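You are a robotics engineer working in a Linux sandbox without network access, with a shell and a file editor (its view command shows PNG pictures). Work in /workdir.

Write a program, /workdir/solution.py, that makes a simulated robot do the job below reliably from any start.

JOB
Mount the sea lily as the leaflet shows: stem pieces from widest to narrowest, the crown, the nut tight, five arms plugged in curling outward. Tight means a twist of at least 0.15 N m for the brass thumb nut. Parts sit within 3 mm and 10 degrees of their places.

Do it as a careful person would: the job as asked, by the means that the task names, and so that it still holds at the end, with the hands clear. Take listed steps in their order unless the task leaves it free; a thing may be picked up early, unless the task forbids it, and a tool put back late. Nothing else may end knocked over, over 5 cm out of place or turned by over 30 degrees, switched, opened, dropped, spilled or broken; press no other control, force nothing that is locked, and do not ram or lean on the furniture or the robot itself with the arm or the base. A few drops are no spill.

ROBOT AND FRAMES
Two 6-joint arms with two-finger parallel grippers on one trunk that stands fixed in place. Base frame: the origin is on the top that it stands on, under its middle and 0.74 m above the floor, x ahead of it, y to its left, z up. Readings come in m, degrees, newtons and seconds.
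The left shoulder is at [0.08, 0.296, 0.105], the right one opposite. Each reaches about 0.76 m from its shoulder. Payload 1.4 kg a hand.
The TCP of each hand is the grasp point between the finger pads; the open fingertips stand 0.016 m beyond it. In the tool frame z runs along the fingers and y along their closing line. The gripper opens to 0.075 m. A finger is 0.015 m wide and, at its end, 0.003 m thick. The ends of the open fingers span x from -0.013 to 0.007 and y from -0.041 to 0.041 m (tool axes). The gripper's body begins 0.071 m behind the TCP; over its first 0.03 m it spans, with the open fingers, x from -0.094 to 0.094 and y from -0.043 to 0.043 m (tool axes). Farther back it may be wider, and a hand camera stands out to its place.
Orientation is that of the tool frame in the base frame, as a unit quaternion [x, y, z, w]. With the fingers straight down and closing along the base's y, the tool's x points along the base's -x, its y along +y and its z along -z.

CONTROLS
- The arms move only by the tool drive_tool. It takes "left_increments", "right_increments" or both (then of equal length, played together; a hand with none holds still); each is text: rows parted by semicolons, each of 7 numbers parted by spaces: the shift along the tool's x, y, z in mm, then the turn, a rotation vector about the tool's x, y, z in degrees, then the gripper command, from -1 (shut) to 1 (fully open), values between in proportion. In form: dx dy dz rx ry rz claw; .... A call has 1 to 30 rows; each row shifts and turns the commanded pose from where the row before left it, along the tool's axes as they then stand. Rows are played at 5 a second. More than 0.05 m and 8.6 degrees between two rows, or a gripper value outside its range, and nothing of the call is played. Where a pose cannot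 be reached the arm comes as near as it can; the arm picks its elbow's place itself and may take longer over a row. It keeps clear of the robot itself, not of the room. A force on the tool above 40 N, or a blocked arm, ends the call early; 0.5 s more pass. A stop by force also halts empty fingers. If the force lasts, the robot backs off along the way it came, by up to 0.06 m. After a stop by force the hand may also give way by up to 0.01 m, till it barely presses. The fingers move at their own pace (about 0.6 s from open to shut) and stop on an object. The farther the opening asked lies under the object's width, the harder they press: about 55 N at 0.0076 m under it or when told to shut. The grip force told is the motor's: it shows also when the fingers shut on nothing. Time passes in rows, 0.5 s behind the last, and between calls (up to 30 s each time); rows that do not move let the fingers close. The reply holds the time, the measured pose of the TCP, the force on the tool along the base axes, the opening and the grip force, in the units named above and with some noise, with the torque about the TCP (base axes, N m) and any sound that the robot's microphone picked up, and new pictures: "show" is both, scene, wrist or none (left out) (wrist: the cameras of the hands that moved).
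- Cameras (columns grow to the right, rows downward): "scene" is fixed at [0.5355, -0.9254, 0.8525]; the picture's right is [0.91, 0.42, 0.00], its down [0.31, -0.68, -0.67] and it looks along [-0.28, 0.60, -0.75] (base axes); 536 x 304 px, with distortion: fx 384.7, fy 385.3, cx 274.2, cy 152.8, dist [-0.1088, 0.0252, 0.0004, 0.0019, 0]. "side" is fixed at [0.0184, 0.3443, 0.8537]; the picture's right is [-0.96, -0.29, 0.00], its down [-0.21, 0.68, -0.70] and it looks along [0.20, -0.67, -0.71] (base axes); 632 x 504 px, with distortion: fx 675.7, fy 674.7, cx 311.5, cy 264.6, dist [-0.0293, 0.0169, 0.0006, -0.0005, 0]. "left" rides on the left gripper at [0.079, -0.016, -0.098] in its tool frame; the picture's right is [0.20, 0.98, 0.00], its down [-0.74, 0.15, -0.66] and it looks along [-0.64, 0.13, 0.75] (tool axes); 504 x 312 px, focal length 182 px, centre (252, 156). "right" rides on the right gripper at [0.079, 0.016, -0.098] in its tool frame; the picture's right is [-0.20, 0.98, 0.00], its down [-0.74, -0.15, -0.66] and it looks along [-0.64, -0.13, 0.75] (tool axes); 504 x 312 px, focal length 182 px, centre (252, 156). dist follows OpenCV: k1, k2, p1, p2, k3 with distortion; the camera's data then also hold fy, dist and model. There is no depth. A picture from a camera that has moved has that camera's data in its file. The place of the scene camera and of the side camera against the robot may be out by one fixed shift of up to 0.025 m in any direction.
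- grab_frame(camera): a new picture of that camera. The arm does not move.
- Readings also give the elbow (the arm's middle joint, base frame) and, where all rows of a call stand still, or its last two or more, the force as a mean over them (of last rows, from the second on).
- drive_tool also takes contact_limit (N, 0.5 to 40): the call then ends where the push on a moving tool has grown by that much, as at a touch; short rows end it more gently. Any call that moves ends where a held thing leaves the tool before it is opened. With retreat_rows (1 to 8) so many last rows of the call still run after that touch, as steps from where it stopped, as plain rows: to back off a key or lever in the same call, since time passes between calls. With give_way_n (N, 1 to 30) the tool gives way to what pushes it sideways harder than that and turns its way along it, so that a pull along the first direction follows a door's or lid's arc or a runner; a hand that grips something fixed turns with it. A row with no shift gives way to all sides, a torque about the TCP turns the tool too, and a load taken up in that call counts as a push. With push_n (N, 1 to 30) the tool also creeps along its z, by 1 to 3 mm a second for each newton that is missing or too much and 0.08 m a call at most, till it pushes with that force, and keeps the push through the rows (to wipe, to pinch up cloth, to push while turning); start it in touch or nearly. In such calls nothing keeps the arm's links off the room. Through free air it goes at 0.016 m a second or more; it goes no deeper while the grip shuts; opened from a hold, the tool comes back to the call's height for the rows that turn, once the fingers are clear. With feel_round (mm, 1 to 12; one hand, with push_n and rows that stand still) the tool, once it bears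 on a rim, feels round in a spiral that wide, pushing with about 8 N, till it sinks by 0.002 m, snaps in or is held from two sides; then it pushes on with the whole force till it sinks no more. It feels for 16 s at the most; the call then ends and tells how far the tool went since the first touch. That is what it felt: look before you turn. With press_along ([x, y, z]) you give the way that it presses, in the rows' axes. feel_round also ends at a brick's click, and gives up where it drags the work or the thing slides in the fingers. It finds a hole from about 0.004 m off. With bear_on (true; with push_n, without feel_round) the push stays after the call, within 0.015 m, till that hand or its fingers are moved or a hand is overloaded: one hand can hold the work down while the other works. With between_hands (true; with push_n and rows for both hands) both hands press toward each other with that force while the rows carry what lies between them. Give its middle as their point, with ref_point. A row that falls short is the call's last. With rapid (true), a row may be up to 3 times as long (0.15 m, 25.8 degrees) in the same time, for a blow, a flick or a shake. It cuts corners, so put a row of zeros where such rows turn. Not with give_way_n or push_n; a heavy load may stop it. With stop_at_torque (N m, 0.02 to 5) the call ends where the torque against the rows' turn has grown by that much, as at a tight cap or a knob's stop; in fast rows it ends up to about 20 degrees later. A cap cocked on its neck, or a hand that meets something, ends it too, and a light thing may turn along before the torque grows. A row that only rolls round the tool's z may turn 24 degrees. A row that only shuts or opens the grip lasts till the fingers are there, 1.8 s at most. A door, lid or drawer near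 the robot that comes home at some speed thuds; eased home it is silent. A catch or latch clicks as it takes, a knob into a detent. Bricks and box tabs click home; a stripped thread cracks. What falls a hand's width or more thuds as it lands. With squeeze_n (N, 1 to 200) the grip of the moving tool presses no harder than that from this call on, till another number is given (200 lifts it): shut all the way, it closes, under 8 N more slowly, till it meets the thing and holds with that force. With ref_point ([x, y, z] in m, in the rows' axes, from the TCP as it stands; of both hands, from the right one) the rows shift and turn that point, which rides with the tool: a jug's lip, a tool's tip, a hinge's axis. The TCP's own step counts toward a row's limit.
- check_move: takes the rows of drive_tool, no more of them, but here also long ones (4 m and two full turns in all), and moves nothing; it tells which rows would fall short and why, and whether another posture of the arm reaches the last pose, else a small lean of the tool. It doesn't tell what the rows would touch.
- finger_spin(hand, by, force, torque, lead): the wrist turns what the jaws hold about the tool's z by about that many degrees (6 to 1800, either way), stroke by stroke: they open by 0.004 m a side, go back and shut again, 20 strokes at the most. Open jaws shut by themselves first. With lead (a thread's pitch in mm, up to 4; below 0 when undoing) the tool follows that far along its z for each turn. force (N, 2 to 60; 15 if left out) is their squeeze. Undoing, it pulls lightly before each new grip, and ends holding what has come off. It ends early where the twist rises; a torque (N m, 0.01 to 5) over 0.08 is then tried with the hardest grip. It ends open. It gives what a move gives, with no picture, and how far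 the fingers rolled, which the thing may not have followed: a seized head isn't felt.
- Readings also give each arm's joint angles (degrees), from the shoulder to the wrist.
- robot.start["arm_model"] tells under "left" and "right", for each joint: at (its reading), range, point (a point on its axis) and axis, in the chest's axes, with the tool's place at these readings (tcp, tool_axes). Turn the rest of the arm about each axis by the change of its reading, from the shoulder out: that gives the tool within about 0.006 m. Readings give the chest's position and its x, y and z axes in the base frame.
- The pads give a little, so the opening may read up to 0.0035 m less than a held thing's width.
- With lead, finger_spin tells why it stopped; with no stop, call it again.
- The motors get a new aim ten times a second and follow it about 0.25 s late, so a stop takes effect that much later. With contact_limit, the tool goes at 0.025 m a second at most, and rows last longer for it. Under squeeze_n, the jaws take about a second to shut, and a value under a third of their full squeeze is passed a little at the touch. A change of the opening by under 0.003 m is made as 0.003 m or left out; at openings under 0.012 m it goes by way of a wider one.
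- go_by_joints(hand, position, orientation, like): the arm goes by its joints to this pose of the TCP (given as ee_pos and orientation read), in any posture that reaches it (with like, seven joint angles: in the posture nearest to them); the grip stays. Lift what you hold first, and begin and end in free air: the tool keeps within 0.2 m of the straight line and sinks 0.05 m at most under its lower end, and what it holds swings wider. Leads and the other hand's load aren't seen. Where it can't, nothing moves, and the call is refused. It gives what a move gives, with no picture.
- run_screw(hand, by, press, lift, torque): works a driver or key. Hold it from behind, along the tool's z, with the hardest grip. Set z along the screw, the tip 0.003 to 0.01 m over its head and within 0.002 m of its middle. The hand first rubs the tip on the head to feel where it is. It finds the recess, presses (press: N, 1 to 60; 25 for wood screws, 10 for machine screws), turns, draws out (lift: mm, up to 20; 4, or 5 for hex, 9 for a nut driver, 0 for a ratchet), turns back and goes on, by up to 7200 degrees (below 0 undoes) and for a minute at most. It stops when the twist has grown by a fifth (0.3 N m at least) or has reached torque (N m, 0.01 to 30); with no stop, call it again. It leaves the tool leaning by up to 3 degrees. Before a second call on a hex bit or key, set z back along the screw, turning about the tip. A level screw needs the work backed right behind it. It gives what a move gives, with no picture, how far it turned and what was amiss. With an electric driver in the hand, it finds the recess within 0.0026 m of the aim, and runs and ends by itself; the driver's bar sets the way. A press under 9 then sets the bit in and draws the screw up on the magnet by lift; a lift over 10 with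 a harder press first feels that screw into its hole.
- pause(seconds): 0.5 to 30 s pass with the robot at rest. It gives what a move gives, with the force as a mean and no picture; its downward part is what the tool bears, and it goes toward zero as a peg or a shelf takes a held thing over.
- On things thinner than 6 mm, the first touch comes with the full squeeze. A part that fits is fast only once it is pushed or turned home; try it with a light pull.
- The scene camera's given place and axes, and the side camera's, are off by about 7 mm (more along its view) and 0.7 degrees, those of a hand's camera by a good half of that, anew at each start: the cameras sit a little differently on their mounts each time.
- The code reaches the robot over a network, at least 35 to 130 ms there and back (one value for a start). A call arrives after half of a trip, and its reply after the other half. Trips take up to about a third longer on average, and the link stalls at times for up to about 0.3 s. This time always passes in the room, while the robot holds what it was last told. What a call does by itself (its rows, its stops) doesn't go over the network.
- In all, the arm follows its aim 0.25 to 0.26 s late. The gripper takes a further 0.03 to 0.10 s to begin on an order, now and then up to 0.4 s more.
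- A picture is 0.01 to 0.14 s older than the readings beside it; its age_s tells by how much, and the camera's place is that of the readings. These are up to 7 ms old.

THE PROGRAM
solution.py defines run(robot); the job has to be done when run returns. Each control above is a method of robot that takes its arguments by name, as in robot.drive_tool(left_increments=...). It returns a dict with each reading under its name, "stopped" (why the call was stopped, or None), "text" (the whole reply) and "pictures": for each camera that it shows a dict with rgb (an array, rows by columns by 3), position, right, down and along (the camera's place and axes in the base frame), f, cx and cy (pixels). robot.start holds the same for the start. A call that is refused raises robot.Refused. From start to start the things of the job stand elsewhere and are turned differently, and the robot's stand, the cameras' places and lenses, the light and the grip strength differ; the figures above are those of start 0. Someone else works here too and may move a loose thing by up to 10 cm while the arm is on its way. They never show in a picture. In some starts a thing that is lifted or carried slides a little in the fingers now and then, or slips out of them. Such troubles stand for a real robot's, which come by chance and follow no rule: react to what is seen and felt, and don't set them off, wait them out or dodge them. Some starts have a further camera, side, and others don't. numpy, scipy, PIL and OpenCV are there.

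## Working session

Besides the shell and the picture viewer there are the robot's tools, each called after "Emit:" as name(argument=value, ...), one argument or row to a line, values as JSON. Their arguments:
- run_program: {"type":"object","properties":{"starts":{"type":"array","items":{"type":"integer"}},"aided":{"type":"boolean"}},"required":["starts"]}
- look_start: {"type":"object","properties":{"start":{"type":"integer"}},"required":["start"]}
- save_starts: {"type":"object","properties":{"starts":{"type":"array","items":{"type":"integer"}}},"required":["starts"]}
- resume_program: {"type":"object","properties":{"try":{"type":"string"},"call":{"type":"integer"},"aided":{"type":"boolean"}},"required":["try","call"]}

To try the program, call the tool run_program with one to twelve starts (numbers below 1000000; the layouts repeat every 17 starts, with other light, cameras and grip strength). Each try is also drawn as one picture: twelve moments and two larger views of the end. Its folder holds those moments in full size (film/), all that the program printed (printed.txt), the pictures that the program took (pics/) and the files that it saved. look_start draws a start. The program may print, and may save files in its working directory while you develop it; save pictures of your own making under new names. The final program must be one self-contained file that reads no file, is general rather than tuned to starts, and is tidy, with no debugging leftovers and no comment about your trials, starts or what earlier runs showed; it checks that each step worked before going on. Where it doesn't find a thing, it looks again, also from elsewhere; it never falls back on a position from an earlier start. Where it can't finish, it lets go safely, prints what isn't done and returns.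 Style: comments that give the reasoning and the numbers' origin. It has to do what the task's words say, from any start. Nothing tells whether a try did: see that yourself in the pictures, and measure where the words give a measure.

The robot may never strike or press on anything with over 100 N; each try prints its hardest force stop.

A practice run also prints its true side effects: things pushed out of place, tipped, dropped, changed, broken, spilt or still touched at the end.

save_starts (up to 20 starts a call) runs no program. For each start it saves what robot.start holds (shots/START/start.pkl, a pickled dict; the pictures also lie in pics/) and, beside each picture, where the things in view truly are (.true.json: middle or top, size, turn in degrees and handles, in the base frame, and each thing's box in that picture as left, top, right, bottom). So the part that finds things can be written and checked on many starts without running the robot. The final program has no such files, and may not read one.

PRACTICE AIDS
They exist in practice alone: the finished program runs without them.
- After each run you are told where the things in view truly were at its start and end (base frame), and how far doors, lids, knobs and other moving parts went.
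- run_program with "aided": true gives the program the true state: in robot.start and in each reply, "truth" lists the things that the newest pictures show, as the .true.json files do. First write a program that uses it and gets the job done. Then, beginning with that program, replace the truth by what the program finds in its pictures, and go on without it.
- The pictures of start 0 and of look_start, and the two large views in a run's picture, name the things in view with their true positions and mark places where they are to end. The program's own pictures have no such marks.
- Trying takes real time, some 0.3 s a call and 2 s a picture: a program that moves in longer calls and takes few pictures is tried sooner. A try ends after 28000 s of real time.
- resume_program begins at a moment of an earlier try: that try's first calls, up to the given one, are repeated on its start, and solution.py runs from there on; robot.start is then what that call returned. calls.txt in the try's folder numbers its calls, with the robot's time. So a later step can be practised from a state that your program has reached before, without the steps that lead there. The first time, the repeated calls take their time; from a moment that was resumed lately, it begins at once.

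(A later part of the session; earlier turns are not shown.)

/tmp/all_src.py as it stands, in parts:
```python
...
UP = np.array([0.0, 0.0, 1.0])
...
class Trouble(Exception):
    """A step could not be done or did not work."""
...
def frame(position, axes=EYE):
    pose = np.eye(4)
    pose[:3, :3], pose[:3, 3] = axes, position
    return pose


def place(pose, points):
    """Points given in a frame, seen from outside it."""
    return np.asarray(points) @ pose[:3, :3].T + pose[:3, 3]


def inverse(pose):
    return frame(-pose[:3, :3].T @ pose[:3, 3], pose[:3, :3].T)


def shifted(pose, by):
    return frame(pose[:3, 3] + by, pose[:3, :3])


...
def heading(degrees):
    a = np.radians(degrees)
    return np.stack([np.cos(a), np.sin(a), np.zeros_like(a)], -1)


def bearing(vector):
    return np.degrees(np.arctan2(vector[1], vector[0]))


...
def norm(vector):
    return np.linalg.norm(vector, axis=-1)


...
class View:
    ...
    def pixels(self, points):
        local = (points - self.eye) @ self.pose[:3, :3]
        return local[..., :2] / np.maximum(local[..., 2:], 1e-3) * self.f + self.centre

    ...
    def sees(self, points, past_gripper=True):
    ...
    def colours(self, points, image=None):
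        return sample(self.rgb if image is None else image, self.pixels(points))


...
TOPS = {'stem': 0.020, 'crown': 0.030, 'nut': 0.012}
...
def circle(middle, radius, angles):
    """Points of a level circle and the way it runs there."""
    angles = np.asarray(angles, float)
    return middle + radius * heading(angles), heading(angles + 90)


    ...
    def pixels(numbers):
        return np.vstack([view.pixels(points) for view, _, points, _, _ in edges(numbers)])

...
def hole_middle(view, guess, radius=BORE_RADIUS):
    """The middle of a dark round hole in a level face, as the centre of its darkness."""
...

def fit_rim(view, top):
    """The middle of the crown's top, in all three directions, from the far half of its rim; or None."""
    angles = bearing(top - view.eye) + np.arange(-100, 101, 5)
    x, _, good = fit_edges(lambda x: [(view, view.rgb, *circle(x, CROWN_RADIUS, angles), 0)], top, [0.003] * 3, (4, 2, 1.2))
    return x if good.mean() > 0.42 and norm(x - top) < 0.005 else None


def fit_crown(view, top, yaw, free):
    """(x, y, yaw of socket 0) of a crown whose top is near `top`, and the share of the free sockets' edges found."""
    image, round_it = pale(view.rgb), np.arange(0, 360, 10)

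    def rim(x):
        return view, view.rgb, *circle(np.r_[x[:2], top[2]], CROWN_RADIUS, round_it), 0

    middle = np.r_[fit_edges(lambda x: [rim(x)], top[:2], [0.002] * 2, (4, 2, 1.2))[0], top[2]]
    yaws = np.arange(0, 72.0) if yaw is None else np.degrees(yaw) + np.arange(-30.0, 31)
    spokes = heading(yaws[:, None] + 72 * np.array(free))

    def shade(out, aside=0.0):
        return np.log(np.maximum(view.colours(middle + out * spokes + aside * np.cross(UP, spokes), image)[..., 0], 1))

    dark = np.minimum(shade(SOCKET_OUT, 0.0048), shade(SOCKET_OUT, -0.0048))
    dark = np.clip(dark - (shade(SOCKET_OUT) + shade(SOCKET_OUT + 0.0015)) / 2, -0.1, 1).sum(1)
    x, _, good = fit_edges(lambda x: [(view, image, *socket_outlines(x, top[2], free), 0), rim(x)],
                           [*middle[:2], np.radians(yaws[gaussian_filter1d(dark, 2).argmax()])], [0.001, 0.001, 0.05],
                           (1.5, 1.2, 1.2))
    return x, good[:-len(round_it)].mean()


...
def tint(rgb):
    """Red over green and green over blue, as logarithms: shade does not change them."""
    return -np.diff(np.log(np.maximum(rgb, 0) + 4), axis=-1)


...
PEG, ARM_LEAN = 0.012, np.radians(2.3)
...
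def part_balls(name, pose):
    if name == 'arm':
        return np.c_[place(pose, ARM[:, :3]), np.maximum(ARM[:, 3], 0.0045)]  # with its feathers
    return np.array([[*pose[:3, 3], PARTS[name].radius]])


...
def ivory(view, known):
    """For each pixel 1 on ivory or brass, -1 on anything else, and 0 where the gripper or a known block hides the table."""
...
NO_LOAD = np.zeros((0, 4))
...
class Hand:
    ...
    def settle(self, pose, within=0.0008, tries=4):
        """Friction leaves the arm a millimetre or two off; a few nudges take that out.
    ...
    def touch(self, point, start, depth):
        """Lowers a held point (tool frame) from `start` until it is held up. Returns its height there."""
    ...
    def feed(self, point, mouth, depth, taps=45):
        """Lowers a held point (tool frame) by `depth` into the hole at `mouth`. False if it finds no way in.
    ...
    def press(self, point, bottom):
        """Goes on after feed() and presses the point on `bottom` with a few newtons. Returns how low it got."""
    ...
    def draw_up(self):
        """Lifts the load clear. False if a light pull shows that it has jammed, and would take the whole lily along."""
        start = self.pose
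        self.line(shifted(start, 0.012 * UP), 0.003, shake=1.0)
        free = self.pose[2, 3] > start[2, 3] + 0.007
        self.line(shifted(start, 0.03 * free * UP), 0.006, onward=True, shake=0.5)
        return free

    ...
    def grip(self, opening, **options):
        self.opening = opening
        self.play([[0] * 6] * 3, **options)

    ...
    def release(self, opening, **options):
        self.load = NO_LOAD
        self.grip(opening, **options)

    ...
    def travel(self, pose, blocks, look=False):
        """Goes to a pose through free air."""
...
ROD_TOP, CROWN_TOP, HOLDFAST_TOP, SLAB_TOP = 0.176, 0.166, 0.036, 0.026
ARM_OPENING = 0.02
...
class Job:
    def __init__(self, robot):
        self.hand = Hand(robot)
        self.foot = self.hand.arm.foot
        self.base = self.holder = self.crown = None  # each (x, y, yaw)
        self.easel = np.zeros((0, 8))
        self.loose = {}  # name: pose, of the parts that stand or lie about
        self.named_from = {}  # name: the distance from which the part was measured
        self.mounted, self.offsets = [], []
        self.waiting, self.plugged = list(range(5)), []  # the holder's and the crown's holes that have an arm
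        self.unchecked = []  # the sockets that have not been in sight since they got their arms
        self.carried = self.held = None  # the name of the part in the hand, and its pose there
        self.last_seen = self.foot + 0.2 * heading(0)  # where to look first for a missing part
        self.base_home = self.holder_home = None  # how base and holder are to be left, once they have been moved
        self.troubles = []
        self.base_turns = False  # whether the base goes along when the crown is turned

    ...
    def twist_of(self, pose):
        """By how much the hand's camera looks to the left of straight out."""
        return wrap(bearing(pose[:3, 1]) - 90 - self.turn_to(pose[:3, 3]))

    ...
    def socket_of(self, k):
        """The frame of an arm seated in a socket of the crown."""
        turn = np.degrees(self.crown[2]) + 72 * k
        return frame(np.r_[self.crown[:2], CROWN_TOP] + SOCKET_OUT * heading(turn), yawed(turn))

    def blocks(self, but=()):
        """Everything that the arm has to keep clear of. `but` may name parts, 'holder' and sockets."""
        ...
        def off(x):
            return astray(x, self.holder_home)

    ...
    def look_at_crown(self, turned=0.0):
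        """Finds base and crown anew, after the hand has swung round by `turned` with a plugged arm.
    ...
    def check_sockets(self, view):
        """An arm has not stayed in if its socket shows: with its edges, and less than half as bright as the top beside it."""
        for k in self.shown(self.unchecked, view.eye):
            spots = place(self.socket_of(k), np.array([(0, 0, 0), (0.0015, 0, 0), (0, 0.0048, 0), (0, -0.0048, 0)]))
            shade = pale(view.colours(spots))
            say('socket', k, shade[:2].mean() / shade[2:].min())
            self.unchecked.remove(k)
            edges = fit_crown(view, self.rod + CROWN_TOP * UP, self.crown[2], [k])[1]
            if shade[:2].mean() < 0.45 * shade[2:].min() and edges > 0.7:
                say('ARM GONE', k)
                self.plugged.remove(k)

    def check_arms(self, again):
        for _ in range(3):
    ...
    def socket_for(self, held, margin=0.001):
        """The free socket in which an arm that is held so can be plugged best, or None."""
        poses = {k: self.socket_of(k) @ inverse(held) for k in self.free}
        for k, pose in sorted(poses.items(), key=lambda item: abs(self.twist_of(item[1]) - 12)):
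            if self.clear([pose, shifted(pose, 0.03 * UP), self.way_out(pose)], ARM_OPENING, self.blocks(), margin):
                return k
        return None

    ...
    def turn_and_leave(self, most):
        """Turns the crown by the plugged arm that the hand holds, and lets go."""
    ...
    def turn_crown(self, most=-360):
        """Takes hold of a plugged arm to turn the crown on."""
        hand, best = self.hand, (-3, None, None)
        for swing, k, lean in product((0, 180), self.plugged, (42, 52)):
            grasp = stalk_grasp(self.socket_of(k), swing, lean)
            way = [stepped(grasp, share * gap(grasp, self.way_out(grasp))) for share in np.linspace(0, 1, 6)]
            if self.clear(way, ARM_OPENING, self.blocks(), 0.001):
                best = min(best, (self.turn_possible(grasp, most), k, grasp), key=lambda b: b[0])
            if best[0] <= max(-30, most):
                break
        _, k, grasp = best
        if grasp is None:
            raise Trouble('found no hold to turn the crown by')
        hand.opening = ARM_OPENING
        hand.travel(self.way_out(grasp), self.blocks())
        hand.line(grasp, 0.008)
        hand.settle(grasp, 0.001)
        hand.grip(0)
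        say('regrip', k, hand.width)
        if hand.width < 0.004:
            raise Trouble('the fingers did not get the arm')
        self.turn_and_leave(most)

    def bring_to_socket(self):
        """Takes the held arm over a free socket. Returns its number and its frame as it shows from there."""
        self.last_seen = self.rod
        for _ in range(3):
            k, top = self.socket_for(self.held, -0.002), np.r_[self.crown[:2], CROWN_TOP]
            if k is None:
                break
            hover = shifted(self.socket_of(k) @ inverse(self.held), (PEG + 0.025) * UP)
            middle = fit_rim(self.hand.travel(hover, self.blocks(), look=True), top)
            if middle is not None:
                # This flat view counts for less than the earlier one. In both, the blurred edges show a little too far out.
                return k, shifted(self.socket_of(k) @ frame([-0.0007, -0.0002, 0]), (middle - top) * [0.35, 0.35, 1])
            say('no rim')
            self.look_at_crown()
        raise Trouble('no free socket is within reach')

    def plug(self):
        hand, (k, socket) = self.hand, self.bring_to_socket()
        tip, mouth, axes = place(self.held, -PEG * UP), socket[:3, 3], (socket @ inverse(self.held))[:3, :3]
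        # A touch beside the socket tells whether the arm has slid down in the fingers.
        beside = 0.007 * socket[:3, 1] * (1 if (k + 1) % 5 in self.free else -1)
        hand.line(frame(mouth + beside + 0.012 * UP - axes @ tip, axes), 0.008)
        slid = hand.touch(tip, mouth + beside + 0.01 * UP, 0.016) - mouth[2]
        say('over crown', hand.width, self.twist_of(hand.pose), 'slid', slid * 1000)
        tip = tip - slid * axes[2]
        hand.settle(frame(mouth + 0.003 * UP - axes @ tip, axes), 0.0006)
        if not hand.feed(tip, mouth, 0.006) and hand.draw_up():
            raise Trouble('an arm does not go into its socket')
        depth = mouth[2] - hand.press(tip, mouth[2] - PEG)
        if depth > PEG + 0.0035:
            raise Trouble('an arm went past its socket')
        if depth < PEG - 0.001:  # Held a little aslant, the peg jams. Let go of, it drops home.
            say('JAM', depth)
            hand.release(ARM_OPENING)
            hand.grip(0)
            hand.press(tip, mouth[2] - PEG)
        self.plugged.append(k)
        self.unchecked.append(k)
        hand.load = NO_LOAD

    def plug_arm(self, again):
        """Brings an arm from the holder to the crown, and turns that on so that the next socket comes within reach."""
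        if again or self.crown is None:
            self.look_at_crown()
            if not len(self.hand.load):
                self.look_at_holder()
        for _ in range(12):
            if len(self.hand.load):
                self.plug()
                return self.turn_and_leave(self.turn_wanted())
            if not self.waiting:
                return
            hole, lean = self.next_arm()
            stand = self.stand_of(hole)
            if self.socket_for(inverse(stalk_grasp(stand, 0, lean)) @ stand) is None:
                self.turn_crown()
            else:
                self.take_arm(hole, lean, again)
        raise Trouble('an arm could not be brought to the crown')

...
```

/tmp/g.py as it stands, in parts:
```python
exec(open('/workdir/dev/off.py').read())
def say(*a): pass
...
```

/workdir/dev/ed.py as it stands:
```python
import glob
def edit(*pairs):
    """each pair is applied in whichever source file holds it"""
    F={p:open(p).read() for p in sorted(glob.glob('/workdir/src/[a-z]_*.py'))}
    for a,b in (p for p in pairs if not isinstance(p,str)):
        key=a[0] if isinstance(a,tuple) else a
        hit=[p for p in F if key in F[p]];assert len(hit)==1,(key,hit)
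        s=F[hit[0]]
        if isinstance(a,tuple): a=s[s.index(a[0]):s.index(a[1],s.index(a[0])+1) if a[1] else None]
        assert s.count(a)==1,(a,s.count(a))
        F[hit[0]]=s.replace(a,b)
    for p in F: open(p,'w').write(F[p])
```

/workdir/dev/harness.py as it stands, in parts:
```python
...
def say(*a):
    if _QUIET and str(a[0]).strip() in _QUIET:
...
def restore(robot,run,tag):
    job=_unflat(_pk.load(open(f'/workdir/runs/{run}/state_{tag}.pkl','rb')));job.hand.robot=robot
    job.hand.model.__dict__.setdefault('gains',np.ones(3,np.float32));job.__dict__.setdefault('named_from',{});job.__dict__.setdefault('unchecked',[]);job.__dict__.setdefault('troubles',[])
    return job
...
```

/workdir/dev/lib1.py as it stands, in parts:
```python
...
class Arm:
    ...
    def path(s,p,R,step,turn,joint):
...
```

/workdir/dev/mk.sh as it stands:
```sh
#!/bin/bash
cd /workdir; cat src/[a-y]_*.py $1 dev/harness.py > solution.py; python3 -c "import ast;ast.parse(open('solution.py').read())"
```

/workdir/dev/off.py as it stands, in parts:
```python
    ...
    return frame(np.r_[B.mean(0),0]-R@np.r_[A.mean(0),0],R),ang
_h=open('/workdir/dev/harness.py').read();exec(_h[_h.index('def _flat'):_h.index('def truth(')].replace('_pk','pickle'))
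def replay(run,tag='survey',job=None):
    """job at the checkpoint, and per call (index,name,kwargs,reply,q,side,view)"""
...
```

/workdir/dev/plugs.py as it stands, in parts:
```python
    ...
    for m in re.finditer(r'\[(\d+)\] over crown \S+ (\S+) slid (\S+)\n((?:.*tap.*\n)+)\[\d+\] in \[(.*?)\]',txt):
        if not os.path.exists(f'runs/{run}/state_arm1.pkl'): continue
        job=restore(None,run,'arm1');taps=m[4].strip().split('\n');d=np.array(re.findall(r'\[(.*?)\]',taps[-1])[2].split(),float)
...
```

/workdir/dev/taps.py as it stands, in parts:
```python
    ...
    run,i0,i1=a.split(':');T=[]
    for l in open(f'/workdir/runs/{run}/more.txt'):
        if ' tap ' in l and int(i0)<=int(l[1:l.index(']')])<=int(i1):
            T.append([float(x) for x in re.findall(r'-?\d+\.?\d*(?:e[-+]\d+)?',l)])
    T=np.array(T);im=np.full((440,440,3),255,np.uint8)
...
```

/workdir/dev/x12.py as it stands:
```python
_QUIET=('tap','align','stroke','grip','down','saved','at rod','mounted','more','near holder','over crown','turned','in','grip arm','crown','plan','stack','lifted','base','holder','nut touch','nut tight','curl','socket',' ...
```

```bash
cd /workdir && cat > /tmp/e.py <<'E'
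exec(open('/workdir/dev/ed.py').read())
edit(
(("def fit_rim(view","def fit_crown("),'''def shows_nut(view, top):
    """Whether the nut's top is there: a dark hole in brass, which is twice as yellow as ivory."""
    middle = hole_middle(view, top, 0.003)
    return (middle is not None and norm(middle - top) < 0.0045
            and np.median(tint(view.colours(circle(middle, 0.007, range(0, 360, 30))[0]))[:, 1]) > 0.65)


'''),
(("    def bring_to_socket(self","    def plug_arm(self"),'''    def bring_to_socket(self):
        """Takes the held arm over a free socket, and returns its number. The nut tells whether the lily is still there."""
        self.last_seen = self.rod
        for again in (False, True):
            k, nut = self.socket_for(self.held, -0.002), np.r_[self.crown[:2], CROWN_TOP + TOPS['nut']]
            if k is None:
                raise Trouble('no free socket is within reach')
            hover = shifted(self.socket_of(k) @ inverse(self.held), (PEG + 0.025) * UP)
            view = self.hand.travel(hover, self.blocks(), look=True)
            if again or not view.sees(nut + 0.004 * heading(bearing(view.eye - nut))) or shows_nut(view, nut):
                return k
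            say('no nut')
            self.look_at_crown()

    def plug(self):
        hand, k = self.hand, self.bring_to_socket()
        socket = self.socket_of(k) @ frame([-0.0007, -0.0002, -0.001])  # blurred edges show a little too far out
        mouth, axes = socket[:3, 3], (socket @ inverse(self.held))[:3, :3]
        # A touch beside the socket tells how far the arm has slid down in the fingers.
        beside = 0.007 * socket[:3, 1] * (1 if (k + 1) % 5 in self.free else -1)
        slid = hand.touch(place(self.held, -PEG * UP), mouth + beside + 0.02 * UP, 0.024) - mouth[2]
        say('over crown', hand.width, self.twist_of(hand.pose), 'slid', slid * 1000)
        self.held = shifted(self.held, -slid * axes[2])
        hand.load, tip = part_balls('arm', self.held), place(self.held, -PEG * UP)
        hand.settle(frame(mouth + 0.003 * UP - axes @ tip, axes), 0.0006)
        if not hand.feed(tip, mouth, 0.006):
            if place(hand.pose, tip)[2] > mouth[2] - 0.003 or hand.draw_up():
                raise Trouble('an arm does not go into its socket')
        depth = mouth[2] - hand.press(tip, mouth[2] - PEG)
        if depth > PEG + 0.0035:
            raise Trouble('an arm went past its socket')
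        if depth < PEG - 0.001:  # Held a little aslant, the peg jams. Let go of, it drops home.
            say('JAM', depth)
            hand.release(ARM_OPENING)
            hand.grip(0)
            if hand.width < 0.002:
                raise Trouble('an arm did not stay in its socket')
            hand.press(tip, mouth[2] - PEG)
        self.plugged.append(k)
        self.unchecked.append(k)
        hand.load = NO_LOAD

'''),
('''        if hand.width < 0.004:
            raise Trouble('the fingers did not get the arm')
        self.turn_and_leave(most)''','''        if hand.width < 0.004:
            self.missed.append(k)
            if self.missed.count(k) > 1:  # the crown has been looked at in between, so the arm is not there
                self.unplug(k)
            raise Trouble('the fingers did not get the arm')
        self.turn_and_leave(most)'''),
('''                self.plugged.remove(k)

''','''                self.unplug(k)

    def unplug(self, k):
        for sockets in (self.plugged, self.unchecked, self.missed):
            sockets[:] = [other for other in sockets if other != k]

'''),
('''        self.carried = self.held = None''','''        self.missed = []  # the sockets over which the fingers have shut on nothing
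        self.carried = self.held = None'''),
)
s=open('/workdir/dev/harness.py').read().replace("job.__dict__.setdefault('troubles',[])","job.__dict__.setdefault('troubles',[]);job.__dict__.setdefault('missed',[])");open('/workdir/dev/harness.py','w').write(s)
E
python3 /tmp/e.py; cat > /tmp/r.py <<'E'
exec(open('/workdir/dev/off.py').read())
import re
from multiprocessing import Pool
num=lambda l:[float(x) for x in re.findall(r'-?\d+\.?\d*(?:e[-+]\d+)?',l)]
def one(d):
    run=d.split('/')[-1]
    if not os.path.exists(d+'/state_arm1.pkl'): return None
    job,O=replay(run,'tight');b=job.base[:2].copy()
    for l in open(d+'/more.txt'):
        if '] base' in l: b+=np.array(num(l)[1:3])/1000
        if '] crown' in l: c=b+np.array(num(l)[6:8])/1000
        if 'over crown' in l:
            v=next(O[j]['v'] for j in range(int(num(l)[0]),0,-1) if O[j] and O[j]['v'] is not None);nut=np.r_[c,0.178]
            return run[9:],bool(shows_nut(v,nut)),int(v.pixels(nut)[1])
print(Pool(6).map(one,sorted(glob.glob('/workdir/runs/04[59]_*'))))
E
python3 /tmp/r.py; cat /tmp/g.py; cat runs/049_start53/printed.txt | cut -c1-200 | head -30
```

```text
[('34', True, 31), ('37', True, 16), ('44', True, 25), ('45', True, 36), ('46', True, 16), ('50', True, 25), ('51', True, 38), ('52', True, 35), None, ('54', True, 26), ('55', True, 23), None, ('57', True, 17), ('58', True, 24), ('59', True, 48), ('60', True, 28), ('64', True, 39), ('65', True, 40), ('66', True, 35), ('67', True, 18)]
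exec(open('/workdir/dev/off.py').read())
def say(*a): pass
Hand.allowed=lambda s,p: True
class Stop(Exception): pass
runs=['022_start%d'%k for k in range(6)]+['024_start%d'%k for k in range(6,14)]+['030_start%d'%k for k in (14,15,16)]
for run in runs:
    job=restore(None,run,'survey');job.waiting=list(range(5));job.plugged=[];job.mounted=[];job.loose={};job.take_in(job.views);o=''
    for name in PARTS:
        try:
            for n in range(1,5):
                g,goal=job.plan(name)
                if goal is None: break
                job.loose[name]=settled(name,goal@inverse(g)@job.loose[name])
            o+=str(n)
        except (Trouble,KeyError): o+='X'
        job.loose.pop(name,0);job.mounted.append(name)
    print(run[9:],o,end=' ')
    if runs.index(run)%4: continue
    def tr(p,b):
        k=min(job.plugged,key=lambda k:norm(job.socket_of(k)[:2,3]-p[:2,3]-0.005*p[:2,2]))
        raise Stop('%d:%d'%(round(wrap(bearing(job.socket_of(k)[:3,0])-bearing(p[:3,1])+90)/30),-job.turn_possible(p,-360)))
    job.hand.travel=tr
    for n in (1,2,3,5):
        print('\n  ',n,end=' ');job.plugged=list(range(n))
        for y in range(0,360 if n<5 else 72,20 if n<5 else 8):
            job.crown=np.r_[job.base[:2],np.radians(job.turn_to(job.rod)-y)]
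            try: job.turn_crown()
            except Stop as e: print(e,end=' ')
            except Trouble: print('X',end=' ')
    print()
[103 217] inspect wide stem piece 0 0 [ 129.88 -248.23   15.5 ] [0. 1. 0.]
[103 217] inspect wide stem piece 0 0 [ 709.74 -653.72   15.5 ] [0. 1. 0.]
[105 231] inspect wide stem piece 2 0.2213 [ 382.05 -681.42   15.5 ] [0. 1. 0.]
[107 239] inspect wide stem piece 2 0.2493 [ 258.13 -561.08   15.5 ] [0. 1. 0.]
[107 239] TROUBLE the wide stem piece is nowhere to be seen
[122 299] inspect wide stem piece 0 0 [ 130.24 -248.05   15.5 ] [-0.  1.  0.]
[122 299] inspect wide stem piece 0 0 [ 729.48 -631.89   15.5 ] [0. 1. 0.]
[124 312] inspect wide stem piece 2 0.2428 [ 335.25 -632.34   15.5 ] [0. 1. 0.]
[126 320] inspect wide stem piece 2 0.2242 [ 218.16 -519.18   15.5 ] [0. 1. 0.]
[126 320] TROUBLE the wide stem piece is nowhere to be seen
[141 380] inspect wide stem piece 0 0 [ 129.73 -247.97   15.5 ] [0. 1. 0.]
[143 393] inspect wide stem piece 2 0.2541 [ 342.25 -640.42   15.5 ] [0. 1. 0.]
[145 400] inspect wide stem piece 2 0.2085 [ 305.09 -603.16   15.5 ] [-0.  1.  0.]
[145 400] TROUBLE the wide stem piece is nowhere to be seen
[160 461] inspect wide stem piece 0 0 [ 129.57 -248.2    15.5 ] [0. 1. 0.]
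[162 473] inspect wide stem piece 2 0.2024 [ 350.1  -650.87   15.5 ] [0. 1. 0.]
[164 481] inspect wide stem piece 2 0.2367 [ 261.2  -564.06   15.5 ] [0. 1. 0.]
[166 489] inspect wide stem piece 2 0.2386 [ 212.3  -515.55   15.5 ] [0. 1. 0.]
[166 489] TROUBLE the wide stem piece is nowhere to be seen
Not done: the wide stem piece is not mounted; the middling stem piece is not mounted; the narrow stem piece is not mounted; the narrowest stem piece is not mounted; the crown is not mounted; the nut i
```

```bash
cd /workdir && python3 /tmp/g.py | grep start | tr '\n' ' ' | cut -c1-900; dev/mk.sh dev/x12.py
```

```text
(no output)
```

```bash
cd /workdir && python3 /tmp/g.py 2>&1 | cut -c1-110 | tail -30
```

```text
0 1111111 
   1 0:28 0:8 0:0 X X X X -6:0 -6:0 -6:12 -6:0 X X X X X 0:0 0:48 
   2 0:28 0:0 0:0 0:40 0:20 0:0 X -6:0 -6:0 -6:12 -6:0 -6:0 -6:24 -6:4 -6:0 X 0:0 0:48 
   3 0:28 0:0 0:0 0:40 0:20 0:0 0:52 0:32 -6:0 -6:12 -6:0 -6:0 -6:24 -6:4 -6:0 -6:0 0:0 0:48 
   5 0:28 0:20 -6:0 0:0 0:0 0:0 0:52 0:44 0:36 
1 1111111 2 1111111 3 1111111 4 1111111 
   1 0:28 0:8 0:0 X X X X 6:0 6:36 -6:16 -6:0 X X X X X 0:0 0:48 
   2 0:28 0:0 0:60 0:40 0:20 0:0 X 6:0 6:36 -6:16 -6:0 -6:0 -6:28 -6:8 -6:0 X 0:0 0:48 
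   3 0:28 0:0 0:60 0:40 0:20 0:0 0:52 0:32 6:36 -6:16 -6:0 -6:0 -6:28 -6:8 -6:0 -6:0 0:0 0:48 
   5 0:28 0:20 6:36 0:0 0:0 0:60 0:52 0:44 0:36 
5 1111111 6 1111111 7 1111111 8 1111111 
   1 0:28 0:8 0:0 X X X X X -6:0 -6:12 -6:0 X X X X X 0:0 0:48 
   2 0:28 0:0 0:0 0:40 0:20 0:0 X X -6:0 -6:12 -6:0 -6:0 -6:24 -6:4 -6:0 X 0:0 0:48 
   3 0:28 0:0 0:0 0:40 0:20 0:0 0:52 0:32 -6:0 -6:12 -6:0 -6:0 -6:24 -6:4 -6:0 -6:0 0:0 0:48 
   5 0:28 0:20 -6:0 0:0 0:0 0:0 0:52 0:44 0:36 
9 1111111 10 1111111 11 1111111 12 1111111 
   1 0:32 0:12 0:0 X X X X -6:0 -6:40 -6:20 -6:0 X X X X X 0:0 0:52 
   2 0:32 0:0 0:64 0:44 0:24 0:4 X -6:0 -6:40 -6:20 -6:0 -6:0 6:32 -6:12 -6:0 X 0:0 0:52 
   3 0:32 0:0 0:64 0:44 0:24 0:0 0:56 0:36 -6:40 -6:20 -6:0 -6:0 6:32 -6:12 -6:0 -6:44 0:0 0:52 
   5 0:32 0:24 -6:40 0:0 0:0 0:64 0:56 0:48 0:40 
13 1111111 14 1111111 15 1111111 16 1111111 
   1 0:28 0:8 0:0 X X X X -6:0 6:36 -6:16 -6:0 X X X X X 0:0 0:48 
   2 0:28 0:0 0:60 0:40 0:20 0:0 X -6:0 6:36 -6:16 -6:0 -6:0 -6:28 -6:8 -6:0 X 0:0 0:48 
   3 0:28 0:0 0:60 0:40 0:20 0:0 0:52 0:32 6:36 -6:16 -6:0 -6:0 -6:28 -6:8 -6:0 -6:0 0:0 0:48 
   5 0:28 0:20 6:36 0:0 0:0 0:60 0:52 0:44 0:36 
```

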